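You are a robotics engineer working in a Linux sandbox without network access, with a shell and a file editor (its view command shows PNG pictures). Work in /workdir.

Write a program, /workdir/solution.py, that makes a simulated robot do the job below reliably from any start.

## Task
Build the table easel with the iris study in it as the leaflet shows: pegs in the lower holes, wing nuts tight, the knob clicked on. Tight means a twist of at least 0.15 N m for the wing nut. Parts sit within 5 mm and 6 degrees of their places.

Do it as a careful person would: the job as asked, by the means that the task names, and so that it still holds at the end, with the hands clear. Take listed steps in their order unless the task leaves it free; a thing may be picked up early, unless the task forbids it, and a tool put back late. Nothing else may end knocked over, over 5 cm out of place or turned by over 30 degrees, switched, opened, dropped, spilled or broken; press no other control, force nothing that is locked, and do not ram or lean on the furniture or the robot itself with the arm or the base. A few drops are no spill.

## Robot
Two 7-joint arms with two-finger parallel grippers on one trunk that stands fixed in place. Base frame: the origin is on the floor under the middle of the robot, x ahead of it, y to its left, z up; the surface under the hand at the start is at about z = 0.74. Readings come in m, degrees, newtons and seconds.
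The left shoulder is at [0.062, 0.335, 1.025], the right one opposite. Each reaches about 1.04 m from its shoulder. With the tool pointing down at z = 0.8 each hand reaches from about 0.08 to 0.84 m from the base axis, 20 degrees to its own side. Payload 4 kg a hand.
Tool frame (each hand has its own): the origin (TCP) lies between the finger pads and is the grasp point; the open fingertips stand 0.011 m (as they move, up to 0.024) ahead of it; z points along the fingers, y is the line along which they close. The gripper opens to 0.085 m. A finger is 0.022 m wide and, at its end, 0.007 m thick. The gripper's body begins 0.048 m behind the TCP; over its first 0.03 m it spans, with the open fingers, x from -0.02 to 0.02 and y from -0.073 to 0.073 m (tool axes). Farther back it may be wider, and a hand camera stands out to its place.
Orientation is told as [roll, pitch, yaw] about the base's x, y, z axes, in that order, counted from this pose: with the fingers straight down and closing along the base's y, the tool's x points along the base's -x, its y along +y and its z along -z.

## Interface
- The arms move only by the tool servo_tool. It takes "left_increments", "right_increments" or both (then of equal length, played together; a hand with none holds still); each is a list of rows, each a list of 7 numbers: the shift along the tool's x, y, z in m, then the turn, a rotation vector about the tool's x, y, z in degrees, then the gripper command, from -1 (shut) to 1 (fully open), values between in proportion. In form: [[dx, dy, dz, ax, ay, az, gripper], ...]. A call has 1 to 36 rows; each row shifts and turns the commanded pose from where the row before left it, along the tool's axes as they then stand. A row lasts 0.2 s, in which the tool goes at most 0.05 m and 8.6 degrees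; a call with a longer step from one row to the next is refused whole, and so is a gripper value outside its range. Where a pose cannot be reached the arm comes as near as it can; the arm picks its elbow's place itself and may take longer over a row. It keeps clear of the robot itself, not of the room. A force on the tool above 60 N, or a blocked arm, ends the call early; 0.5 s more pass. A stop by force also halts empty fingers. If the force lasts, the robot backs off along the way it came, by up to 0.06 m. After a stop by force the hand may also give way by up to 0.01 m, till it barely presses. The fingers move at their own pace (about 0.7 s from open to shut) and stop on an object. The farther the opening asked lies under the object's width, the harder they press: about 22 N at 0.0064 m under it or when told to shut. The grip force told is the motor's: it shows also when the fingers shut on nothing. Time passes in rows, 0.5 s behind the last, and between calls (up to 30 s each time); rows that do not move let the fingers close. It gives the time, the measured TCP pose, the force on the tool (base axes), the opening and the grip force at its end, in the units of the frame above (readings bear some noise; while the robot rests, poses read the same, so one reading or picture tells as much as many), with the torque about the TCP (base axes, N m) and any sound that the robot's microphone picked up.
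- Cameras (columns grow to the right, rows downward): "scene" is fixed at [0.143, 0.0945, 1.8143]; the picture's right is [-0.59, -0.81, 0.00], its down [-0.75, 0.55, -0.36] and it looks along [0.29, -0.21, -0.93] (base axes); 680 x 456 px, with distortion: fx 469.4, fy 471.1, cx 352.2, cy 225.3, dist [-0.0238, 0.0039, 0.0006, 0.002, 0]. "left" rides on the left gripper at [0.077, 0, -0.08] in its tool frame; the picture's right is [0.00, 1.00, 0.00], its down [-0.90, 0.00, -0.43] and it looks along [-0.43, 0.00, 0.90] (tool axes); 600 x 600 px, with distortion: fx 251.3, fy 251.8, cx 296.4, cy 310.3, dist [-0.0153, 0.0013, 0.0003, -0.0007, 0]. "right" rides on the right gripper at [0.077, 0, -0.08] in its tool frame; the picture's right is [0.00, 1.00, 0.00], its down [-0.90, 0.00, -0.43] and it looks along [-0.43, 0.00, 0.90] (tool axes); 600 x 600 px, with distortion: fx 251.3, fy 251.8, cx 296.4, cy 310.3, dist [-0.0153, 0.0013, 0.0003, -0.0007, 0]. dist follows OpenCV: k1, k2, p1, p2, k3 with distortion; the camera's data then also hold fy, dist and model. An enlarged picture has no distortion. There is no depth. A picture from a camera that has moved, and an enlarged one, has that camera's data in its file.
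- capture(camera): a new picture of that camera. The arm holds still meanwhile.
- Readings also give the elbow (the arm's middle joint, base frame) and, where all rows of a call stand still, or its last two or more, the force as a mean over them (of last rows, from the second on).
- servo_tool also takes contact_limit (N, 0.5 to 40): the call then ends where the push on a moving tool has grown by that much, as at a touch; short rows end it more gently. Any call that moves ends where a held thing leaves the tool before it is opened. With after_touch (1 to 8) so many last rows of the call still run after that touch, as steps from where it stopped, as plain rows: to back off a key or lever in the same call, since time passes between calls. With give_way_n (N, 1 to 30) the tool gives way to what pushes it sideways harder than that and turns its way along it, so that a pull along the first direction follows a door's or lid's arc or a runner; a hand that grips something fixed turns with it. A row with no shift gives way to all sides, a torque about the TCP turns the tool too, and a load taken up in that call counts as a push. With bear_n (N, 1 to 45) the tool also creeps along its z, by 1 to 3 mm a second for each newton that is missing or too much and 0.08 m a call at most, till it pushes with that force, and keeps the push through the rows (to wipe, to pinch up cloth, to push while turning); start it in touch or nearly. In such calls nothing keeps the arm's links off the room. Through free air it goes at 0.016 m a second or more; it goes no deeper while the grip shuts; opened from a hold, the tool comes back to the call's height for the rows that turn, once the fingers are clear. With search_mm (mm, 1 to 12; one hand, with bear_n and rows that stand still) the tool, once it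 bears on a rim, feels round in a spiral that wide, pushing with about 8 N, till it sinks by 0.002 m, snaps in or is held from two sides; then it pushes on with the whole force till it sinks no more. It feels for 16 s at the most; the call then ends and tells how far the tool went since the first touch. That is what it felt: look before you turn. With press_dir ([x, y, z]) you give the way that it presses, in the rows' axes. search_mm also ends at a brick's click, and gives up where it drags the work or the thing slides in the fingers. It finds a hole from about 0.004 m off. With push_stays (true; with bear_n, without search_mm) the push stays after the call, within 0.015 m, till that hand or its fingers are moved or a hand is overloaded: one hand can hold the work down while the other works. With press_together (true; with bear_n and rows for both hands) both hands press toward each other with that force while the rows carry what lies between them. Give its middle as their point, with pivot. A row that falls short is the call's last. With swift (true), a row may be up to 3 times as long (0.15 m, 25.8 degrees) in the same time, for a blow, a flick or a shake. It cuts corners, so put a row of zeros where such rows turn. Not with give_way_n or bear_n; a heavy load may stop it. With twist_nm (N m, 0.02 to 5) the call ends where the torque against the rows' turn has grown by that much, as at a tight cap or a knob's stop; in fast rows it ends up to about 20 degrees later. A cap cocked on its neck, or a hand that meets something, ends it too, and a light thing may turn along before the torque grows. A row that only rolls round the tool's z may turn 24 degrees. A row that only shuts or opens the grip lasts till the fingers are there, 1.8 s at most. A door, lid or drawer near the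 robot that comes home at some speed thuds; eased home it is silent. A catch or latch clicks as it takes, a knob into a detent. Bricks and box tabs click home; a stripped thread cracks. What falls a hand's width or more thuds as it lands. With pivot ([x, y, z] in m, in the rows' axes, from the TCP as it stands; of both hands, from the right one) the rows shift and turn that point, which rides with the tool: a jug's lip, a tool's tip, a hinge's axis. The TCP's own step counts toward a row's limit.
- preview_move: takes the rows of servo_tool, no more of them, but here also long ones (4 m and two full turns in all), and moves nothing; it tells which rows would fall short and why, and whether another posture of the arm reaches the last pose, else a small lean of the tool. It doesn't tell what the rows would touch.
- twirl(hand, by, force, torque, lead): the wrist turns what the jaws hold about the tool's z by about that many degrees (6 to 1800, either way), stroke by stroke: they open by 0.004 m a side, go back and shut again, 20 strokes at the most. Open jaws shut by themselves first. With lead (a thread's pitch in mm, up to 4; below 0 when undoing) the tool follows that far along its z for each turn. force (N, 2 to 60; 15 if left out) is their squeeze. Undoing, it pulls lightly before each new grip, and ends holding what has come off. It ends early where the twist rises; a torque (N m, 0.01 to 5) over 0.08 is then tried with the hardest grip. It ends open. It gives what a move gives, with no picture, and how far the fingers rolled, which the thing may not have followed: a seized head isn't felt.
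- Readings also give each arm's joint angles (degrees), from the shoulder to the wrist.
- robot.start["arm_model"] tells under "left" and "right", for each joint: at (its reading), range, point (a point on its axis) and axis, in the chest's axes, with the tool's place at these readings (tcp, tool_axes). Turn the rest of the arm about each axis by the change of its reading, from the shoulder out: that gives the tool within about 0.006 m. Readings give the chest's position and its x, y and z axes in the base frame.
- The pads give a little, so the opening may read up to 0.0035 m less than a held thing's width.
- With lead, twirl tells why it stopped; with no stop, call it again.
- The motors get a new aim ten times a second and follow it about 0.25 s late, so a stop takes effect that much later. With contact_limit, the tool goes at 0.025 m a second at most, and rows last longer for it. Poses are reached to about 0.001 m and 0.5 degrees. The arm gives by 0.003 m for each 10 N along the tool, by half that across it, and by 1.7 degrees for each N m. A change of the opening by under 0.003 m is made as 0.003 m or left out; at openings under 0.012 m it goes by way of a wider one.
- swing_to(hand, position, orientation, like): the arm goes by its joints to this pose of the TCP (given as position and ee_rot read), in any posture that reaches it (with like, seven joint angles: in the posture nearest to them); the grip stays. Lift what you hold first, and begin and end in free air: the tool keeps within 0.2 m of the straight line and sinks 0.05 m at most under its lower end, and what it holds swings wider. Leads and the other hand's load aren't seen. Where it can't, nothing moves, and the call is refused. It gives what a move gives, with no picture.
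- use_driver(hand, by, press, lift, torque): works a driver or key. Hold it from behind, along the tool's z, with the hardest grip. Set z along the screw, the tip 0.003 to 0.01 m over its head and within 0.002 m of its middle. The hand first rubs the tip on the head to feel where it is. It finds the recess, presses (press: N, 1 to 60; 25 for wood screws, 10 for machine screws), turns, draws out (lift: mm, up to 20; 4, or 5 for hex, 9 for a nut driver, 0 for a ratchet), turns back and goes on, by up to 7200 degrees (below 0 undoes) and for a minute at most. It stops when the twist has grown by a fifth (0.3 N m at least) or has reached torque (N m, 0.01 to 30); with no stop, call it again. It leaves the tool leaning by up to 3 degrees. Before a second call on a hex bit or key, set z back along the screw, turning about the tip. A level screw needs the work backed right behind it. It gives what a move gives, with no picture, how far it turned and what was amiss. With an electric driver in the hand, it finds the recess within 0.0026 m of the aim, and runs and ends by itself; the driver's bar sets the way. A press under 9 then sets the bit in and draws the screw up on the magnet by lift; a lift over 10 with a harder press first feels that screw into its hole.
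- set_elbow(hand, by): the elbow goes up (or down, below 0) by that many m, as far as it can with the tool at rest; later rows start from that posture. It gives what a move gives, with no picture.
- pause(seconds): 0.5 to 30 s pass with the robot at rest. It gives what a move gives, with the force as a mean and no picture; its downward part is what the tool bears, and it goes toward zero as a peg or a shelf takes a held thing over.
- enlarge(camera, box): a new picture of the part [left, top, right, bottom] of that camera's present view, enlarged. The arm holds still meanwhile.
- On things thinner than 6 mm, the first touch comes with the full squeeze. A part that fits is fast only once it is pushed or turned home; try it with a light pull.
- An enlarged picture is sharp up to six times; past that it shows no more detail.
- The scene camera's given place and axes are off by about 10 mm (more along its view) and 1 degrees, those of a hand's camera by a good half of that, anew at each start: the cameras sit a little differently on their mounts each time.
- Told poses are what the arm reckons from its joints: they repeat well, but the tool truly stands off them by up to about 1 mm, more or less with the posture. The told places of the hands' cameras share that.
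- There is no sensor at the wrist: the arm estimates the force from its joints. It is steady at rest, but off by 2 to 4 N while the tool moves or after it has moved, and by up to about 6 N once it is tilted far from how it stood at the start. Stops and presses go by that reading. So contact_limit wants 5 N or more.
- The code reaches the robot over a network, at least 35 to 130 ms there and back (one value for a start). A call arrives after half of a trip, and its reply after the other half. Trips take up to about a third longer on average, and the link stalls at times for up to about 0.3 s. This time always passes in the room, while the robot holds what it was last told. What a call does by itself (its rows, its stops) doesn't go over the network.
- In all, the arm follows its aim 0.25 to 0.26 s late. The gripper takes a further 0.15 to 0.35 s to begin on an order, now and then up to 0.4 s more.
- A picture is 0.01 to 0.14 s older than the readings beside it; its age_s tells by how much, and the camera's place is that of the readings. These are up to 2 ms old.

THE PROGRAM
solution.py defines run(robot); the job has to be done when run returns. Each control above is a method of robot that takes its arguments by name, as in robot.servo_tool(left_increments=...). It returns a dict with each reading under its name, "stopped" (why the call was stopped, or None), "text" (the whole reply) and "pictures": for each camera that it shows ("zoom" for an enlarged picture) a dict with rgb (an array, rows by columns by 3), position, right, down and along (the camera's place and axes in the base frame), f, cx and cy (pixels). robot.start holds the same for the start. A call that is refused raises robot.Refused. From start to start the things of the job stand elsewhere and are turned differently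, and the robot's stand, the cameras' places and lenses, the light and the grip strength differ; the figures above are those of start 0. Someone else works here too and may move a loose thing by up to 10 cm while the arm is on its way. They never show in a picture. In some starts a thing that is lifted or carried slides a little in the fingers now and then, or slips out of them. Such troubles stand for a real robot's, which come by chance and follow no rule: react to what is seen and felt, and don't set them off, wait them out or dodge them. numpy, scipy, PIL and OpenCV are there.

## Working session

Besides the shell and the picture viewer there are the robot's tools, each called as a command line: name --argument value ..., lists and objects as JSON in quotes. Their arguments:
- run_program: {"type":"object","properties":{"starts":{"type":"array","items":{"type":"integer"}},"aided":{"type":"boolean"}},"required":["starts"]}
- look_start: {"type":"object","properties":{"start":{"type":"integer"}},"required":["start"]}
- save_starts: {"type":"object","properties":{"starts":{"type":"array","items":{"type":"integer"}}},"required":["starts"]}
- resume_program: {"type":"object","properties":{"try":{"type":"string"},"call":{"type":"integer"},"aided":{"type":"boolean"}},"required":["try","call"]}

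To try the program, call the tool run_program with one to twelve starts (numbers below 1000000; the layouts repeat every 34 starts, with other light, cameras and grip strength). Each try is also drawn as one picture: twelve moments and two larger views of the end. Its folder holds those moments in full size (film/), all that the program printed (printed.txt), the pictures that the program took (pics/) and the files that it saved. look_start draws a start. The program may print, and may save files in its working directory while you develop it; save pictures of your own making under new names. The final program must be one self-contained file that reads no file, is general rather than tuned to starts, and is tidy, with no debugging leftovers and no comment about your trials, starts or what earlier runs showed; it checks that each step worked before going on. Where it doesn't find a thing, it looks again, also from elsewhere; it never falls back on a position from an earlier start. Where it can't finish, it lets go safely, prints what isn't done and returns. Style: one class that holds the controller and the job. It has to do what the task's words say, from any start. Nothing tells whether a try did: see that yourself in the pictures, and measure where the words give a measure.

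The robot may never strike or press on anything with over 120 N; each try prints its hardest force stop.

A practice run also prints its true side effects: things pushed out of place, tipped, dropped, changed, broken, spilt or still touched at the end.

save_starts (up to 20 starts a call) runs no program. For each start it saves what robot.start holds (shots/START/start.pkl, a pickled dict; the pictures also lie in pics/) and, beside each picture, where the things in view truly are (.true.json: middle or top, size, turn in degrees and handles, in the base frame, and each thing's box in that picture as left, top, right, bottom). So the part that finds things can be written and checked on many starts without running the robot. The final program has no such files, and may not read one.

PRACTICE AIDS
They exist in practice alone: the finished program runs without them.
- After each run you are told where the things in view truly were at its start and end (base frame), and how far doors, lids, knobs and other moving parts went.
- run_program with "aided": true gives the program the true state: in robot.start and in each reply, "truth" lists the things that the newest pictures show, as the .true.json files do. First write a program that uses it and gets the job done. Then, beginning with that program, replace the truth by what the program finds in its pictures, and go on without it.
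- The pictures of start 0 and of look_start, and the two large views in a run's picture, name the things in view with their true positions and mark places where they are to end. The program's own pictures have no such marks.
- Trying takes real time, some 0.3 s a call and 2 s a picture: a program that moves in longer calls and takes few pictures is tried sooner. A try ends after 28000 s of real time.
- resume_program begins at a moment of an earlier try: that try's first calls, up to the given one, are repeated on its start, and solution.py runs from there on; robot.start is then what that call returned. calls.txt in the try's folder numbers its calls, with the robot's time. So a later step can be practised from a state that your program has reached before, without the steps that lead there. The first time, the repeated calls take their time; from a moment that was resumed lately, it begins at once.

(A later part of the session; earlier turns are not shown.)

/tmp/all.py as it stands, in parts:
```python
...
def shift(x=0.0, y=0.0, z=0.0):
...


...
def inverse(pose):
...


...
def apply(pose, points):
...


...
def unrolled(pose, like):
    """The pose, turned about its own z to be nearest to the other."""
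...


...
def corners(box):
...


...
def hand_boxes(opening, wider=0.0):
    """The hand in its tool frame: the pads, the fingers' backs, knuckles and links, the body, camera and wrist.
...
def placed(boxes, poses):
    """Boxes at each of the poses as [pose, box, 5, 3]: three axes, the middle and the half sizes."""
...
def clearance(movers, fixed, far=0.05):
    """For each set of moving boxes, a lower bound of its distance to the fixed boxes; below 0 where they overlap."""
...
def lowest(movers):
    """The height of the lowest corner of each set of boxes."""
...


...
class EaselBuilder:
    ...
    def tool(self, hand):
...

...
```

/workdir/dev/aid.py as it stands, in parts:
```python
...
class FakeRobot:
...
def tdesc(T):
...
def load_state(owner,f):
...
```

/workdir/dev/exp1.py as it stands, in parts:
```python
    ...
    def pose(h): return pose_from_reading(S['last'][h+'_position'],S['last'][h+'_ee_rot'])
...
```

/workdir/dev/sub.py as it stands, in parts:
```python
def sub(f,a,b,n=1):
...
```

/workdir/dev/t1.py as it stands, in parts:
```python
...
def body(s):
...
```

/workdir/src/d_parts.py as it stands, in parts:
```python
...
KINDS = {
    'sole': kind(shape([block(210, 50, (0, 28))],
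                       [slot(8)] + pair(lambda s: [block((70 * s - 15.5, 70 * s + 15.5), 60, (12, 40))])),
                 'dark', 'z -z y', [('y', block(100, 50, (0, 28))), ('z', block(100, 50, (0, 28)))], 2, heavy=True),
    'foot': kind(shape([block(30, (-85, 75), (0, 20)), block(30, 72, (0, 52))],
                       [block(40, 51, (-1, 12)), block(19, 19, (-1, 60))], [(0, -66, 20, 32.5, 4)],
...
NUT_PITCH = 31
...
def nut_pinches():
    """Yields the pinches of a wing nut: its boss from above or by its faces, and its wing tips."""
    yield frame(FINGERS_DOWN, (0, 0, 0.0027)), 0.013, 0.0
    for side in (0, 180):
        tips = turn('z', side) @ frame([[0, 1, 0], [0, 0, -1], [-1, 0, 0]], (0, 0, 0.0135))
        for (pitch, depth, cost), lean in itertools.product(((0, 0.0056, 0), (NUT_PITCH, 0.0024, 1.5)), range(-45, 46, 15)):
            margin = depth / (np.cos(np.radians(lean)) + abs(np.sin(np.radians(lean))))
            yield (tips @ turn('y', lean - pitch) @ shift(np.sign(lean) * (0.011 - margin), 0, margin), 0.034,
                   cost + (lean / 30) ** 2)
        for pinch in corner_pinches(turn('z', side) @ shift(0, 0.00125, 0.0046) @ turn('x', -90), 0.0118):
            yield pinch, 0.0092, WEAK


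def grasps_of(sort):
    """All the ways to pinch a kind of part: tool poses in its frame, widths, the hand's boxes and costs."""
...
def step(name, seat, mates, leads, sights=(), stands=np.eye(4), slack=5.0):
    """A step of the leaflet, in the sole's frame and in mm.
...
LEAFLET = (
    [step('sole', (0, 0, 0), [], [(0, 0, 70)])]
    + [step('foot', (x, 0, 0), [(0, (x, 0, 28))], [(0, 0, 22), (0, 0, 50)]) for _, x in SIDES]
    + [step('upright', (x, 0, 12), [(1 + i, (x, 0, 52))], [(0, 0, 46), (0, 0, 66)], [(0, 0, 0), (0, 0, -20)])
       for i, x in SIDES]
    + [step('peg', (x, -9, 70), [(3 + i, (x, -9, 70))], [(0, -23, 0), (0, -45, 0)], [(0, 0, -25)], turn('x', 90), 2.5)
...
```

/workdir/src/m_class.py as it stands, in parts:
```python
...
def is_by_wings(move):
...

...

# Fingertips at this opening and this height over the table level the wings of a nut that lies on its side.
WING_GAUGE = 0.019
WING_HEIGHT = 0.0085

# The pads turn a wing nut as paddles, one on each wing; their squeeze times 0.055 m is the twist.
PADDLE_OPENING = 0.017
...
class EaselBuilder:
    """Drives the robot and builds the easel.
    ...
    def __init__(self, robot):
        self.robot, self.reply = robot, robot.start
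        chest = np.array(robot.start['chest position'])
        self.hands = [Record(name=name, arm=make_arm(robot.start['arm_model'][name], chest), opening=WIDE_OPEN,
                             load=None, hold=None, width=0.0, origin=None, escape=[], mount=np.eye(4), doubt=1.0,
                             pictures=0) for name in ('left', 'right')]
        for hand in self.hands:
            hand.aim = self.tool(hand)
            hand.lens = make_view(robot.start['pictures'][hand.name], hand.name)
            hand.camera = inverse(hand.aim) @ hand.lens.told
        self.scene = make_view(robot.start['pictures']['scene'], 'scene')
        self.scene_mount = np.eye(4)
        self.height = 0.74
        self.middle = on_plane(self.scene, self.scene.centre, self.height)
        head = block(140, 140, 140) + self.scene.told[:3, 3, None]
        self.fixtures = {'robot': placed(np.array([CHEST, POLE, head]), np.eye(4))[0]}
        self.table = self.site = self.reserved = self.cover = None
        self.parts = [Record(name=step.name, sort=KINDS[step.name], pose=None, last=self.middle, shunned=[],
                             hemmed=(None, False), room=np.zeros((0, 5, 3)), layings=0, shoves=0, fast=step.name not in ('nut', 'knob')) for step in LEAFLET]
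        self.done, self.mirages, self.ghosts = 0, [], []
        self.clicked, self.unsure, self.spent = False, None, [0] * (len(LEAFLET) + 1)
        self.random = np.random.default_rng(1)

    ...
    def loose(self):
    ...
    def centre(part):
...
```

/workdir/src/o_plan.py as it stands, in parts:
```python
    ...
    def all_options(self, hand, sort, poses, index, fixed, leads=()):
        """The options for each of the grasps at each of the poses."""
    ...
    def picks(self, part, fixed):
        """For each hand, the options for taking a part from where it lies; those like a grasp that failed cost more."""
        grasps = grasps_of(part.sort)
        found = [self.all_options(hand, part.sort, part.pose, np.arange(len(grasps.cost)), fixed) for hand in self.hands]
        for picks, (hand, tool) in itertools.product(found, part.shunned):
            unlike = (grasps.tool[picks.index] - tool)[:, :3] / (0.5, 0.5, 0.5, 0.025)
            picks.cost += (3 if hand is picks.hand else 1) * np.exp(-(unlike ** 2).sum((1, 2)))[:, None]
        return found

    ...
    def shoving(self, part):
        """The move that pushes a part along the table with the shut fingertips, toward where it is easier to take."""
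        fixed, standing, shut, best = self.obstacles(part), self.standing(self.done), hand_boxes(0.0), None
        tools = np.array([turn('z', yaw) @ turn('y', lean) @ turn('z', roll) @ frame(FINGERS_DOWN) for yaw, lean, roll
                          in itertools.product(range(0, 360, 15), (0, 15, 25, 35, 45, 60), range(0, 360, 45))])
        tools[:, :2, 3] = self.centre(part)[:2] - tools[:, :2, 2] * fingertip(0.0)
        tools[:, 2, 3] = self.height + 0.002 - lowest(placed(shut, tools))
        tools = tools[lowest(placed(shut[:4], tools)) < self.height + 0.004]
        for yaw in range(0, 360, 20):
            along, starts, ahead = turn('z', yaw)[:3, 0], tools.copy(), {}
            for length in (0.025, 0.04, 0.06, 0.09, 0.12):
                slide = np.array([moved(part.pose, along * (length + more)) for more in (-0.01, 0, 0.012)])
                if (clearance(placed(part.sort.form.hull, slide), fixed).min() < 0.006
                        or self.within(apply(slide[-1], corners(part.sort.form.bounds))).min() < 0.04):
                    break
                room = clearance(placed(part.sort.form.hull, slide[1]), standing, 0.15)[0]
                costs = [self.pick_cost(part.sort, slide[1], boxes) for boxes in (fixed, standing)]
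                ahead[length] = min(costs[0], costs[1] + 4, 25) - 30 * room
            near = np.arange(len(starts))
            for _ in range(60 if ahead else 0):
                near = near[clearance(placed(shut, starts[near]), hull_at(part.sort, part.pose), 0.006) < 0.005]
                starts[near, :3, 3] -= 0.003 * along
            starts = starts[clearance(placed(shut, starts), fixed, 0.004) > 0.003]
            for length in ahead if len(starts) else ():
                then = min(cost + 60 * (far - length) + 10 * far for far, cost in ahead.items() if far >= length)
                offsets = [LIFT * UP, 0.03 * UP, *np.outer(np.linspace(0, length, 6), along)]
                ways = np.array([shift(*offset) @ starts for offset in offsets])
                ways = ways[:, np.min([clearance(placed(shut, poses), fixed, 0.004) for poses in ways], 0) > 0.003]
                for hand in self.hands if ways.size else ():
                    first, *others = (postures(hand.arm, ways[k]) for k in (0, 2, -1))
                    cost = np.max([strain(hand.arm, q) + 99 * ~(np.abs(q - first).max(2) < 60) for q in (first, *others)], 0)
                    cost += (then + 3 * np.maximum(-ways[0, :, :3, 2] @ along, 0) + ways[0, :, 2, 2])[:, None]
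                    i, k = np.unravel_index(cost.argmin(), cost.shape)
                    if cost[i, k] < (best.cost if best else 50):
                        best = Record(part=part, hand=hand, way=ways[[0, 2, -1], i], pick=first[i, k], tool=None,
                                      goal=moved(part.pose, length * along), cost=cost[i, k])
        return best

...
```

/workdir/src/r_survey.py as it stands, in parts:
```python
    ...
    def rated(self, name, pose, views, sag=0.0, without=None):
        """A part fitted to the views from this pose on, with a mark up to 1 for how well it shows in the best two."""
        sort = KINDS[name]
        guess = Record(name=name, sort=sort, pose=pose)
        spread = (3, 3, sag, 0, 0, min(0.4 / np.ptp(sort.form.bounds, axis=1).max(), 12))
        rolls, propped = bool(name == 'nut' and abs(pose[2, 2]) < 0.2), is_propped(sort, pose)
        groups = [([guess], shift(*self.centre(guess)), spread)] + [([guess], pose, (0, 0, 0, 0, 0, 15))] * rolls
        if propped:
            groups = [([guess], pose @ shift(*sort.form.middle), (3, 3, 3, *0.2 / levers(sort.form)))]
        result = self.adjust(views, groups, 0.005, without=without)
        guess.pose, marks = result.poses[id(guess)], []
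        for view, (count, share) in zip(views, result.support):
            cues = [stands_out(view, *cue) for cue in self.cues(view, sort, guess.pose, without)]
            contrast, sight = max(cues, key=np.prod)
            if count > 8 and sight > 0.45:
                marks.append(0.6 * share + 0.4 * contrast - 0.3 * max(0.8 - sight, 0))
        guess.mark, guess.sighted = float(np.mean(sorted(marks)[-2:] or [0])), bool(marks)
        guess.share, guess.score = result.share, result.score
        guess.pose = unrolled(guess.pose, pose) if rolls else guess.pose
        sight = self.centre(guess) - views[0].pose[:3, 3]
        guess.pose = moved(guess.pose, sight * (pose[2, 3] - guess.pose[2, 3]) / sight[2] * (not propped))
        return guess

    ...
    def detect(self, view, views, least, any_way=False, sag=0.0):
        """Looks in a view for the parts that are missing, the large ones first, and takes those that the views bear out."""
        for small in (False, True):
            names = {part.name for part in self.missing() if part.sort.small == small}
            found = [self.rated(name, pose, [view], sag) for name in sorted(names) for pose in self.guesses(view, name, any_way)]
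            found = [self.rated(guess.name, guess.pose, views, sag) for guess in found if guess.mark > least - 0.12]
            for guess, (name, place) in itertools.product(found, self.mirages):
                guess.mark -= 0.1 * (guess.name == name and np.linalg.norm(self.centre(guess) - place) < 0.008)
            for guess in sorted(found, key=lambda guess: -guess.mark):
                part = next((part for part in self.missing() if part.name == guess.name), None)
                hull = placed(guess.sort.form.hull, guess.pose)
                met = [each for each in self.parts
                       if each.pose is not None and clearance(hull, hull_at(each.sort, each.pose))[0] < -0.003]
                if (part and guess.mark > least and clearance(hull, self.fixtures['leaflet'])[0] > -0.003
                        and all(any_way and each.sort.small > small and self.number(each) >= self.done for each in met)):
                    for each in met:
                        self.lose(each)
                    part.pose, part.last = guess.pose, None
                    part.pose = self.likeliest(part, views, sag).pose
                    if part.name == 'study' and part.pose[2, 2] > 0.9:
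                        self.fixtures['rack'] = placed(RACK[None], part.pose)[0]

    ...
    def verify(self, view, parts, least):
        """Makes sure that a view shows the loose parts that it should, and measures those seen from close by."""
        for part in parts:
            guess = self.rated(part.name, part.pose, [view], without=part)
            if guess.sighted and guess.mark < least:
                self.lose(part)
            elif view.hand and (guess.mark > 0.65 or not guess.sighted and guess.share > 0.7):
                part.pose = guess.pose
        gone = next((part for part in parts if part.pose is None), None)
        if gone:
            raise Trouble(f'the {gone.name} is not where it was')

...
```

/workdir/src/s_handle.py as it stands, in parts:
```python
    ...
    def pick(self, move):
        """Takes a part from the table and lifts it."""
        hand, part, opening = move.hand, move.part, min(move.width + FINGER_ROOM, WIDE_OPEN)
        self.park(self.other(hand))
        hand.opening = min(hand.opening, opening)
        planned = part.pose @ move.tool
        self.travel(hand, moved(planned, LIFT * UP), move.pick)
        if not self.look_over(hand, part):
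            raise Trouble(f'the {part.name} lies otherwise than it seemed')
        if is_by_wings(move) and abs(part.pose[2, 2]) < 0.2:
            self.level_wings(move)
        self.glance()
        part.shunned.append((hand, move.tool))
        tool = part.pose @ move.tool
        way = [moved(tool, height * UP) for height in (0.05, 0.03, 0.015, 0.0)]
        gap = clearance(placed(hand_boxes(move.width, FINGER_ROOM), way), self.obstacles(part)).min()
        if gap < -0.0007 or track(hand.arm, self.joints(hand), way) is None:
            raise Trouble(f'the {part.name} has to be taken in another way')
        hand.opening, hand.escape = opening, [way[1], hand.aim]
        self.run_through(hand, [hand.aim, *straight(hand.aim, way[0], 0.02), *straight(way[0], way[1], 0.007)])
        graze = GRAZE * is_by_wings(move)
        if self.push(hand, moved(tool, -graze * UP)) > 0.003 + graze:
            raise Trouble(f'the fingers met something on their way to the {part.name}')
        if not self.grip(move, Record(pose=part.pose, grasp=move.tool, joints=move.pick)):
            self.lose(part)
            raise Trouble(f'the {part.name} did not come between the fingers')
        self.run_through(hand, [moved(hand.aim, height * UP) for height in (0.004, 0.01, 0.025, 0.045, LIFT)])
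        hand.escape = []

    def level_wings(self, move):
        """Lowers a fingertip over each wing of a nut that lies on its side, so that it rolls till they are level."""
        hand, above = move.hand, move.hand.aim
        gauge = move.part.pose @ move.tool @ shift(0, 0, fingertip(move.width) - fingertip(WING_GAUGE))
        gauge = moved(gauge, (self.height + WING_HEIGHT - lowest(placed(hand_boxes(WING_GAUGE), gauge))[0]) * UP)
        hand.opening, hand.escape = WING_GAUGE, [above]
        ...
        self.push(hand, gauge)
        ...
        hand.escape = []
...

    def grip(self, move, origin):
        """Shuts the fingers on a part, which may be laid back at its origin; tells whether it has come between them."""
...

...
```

```bash
cd /workdir; cat > /tmp/p7.py <<'EOF'
exec(open('/workdir/dev/sub.py').read())
s=open('/workdir/src/s_handle.py').read()
a=s.index('    def level_wings'); b=s.index('    def grip(')
s=s[:a]+s[b:]
open('/workdir/src/s_handle.py','w').write(s)
sub('src/s_handle.py','''        if is_by_wings(move) and abs(part.pose[2, 2]) < 0.2:
            self.level_wings(move)
''','')
sub('src/m_class.py','''# Fingertips at this opening and this height over the table level the wings of a nut that lies on its side.
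WING_GAUGE = 0.019
WING_HEIGHT = 0.0085

''','')
sub('src/m_class.py',"layings=0, shoves=0, fast=step.name not in ('nut', 'knob')) for step in LEAFLET]","layings=0, shoves=0, rolled=False,\n                             fast=step.name not in ('nut', 'knob')) for step in LEAFLET]")
sub('src/r_survey.py',"        guess.pose = unrolled(guess.pose, pose) if rolls else guess.pose\n","        guess.rolled = rolls and abs(guess.pose[2, 0]) > 0.15\n        guess.pose = unrolled(guess.pose, pose) if rolls else guess.pose\n")
sub('src/r_survey.py','''        part.pose = guess.pose
        self.verify(view, near, 0.35)
        return guess.expected
''','''        expected, part.pose, part.rolled = guess.expected and guess.rolled <= part.rolled, guess.pose, guess.rolled
        self.verify(view, near, 0.35)
        return expected
''')
sub('src/r_survey.py','''                    part.pose, part.last = guess.pose, None
''','''                    part.pose, part.last, part.rolled = guess.pose, None, guess.rolled
''')
sub('src/o_plan.py','''        """For each hand, the options for taking a part from where it lies; those like a grasp that failed cost more."""
        grasps = grasps_of(part.sort)
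        found = [self.all_options(hand, part.sort, part.pose, np.arange(len(grasps.cost)), fixed) for hand in self.hands]
''','''        """For each hand, the options for taking a part from where it lies.

        Those like a grasp that failed cost more, and so do leaning ones on the tips of a nut with a wing on the table.
        """
        grasps = grasps_of(part.sort)
        found = [self.all_options(hand, part.sort, part.pose, np.arange(len(grasps.cost)), fixed) for hand in self.hands]
        for picks in found if part.rolled else ():
            picks.cost += 5 * ((grasps.width > 0.02) & (np.abs(grasps.tool[:, 2, 2]) > 0.1))[picks.index, None]
''')
sub('src/d_parts.py',"""        for (pitch, depth, cost), lean in itertools.product(((0, 0.0056, 0), (NUT_PITCH, 0.0024, 1.5)), range(-45, 46, 15)):""","""        for (pitch, depth), lean in itertools.product(((0, 0.0056), (NUT_PITCH, 0.0024)), range(-45, 46, 15)):""")
sub('src/d_parts.py',"""                   cost + (lean / 30) ** 2)""","""                   1.2 + (lean / 35) ** 2 if pitch else abs(lean) / 15)""")
sub('src/o_plan.py','''        tools = tools[lowest(placed(shut[:4], tools)) < self.height + 0.004]
''','''        tools = tools[lowest(placed(shut[:4], tools)) < self.height + 0.004]
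        top = apply(part.pose, corners(part.sort.form.body[0]))[:, 2].max()
        on_top = shift(z=top - self.height - 0.0035) @ tools[(tools[:, 2, 2] < -0.9) & part.sort.small]
''')
sub('src/o_plan.py','''            starts = starts[clearance(placed(shut, starts), fixed, 0.004) > 0.003]
''','''            starts = np.concatenate([starts, shift(*0.004 * along) @ on_top])
            starts = starts[clearance(placed(shut, starts), fixed, 0.004) > 0.003]
''')
sub('src/o_plan.py','''                    cost += (then + 3 * np.maximum(-ways[0, :, :3, 2] @ along, 0) + ways[0, :, 2, 2])[:, None]
''','''                    drags = lowest(placed(shut, ways[2])) > self.height + 0.004
                    cost += (then + 3 * np.maximum(-ways[0, :, :3, 2] @ along, 0) + ways[0, :, 2, 2] + 8 * drags)[:, None]
''')
sub('src/o_plan.py','''        """The move that pushes a part along the table with the shut fingertips, toward where it is easier to take."""''','''        """The move by which the shut fingertips push a part, or drag it by its top, to where it is easier to take."""''')
EOF
python3 /tmp/p7.py; cat > /tmp/t68.py <<'EOF'
exec(open('/workdir/dev/load.py').read())
b=EaselBuilder(FakeRobot(0)); load_state(b,'/workdir/runs/048_start68/state540.pkl')
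for p in b.parts: p.rolled=False
for p in b.loose():
    if p.name=='nut':
        print(b.centre(p),p.pose[2,:3],apply(inverse(b.site),b.centre(p)),p.shoves)
        t=time.time(); m=b.shoving(p); print(time.time()-t)
        if m: print(m.cost,m.hand.name,[tdesc(w) for w in m.way],lowest(placed(hand_boxes(0),m.way[1]))-.74,(m.goal-p.pose)[:3,3])
print([(k,s.form.body[0]*1000) for k,s in KINDS.items() if s.small])
EOF
python3 /tmp/t68.py
```

```text
[('peg', array([[-7.,  7.],
       [-7.,  7.],
       [ 0., 19.]])), ('nut', array([[-6.5 ,  6.5 ],
       [-6.5 ,  6.5 ],
       [ 0.  ,  9.15]])), ('knob', array([[-11.,  11.],
       [-11.,  11.],
       [  0.,  13.]]))]
```

```bash
cd /workdir && ls && ls dev src && wc -l src/* && cat build.sh && cat /tmp/t68.py
```

```text
build.sh
dev
old
pics
runs
shots
solution.py
src
start0
dev:
aid.py
base.py
calibtest.py
census.py
crop.py
dbg1.py
dbg2.py
drop.py
exp1.py
exp2.py
lab.py
load.py
log.py
meas.pkl
measure.py
measure2.py
mon.sh
mont.py
nutlab.py
nutstat.py
oracle.py
picmap.py
plotlay.py
proptest.py
resurvey.py
shapes_p.py
show.sh
smoke.py
stats.py
sub.py
synth.py
t1.py
t2.py
t_arm.py
truth.py
tumble.py

src:
a_geom.py
b_arm.py
c_vision.py
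d_parts.py
e_find.py
m_class.py
n_move.py
o_plan.py
p_look.py
q_calib.py
r_survey.py
s_handle.py
t_job.py
   199 src/a_geom.py
   205 src/b_arm.py
   184 src/c_vision.py
   206 src/d_parts.py
   255 src/e_find.py
   118 src/m_class.py
   204 src/n_move.py
   469 src/o_plan.py
   106 src/p_look.py
    96 src/q_calib.py
   288 src/r_survey.py
   653 src/s_handle.py
   134 src/t_job.py
  3117 total
#!/bin/bash
# usage: build.sh [dev files...]
cd /workdir; cat src/[a-z]_*.py "$@" > solution.py; python3 -c "import ast;ast.parse(open('/workdir/solution.py').read())"; wc -l solution.py
exec(open('/workdir/dev/load.py').read())
b=EaselBuilder(FakeRobot(0)); load_state(b,'/workdir/runs/048_start68/state540.pkl')
for p in b.parts: p.rolled=False
for p in b.loose():
    if p.name=='nut':
        print(b.centre(p),p.pose[2,:3],apply(inverse(b.site),b.centre(p)),p.shoves)
        t=time.time(); m=b.shoving(p); print(time.time()-t)
        if m: print(m.cost,m.hand.name,[tdesc(w) for w in m.way],lowest(placed(hand_boxes(0),m.way[1]))-.74,(m.goal-p.pose)[:3,3])
print([(k,s.form.body[0]*1000) for k,s in KINDS.items() if s.small])
```

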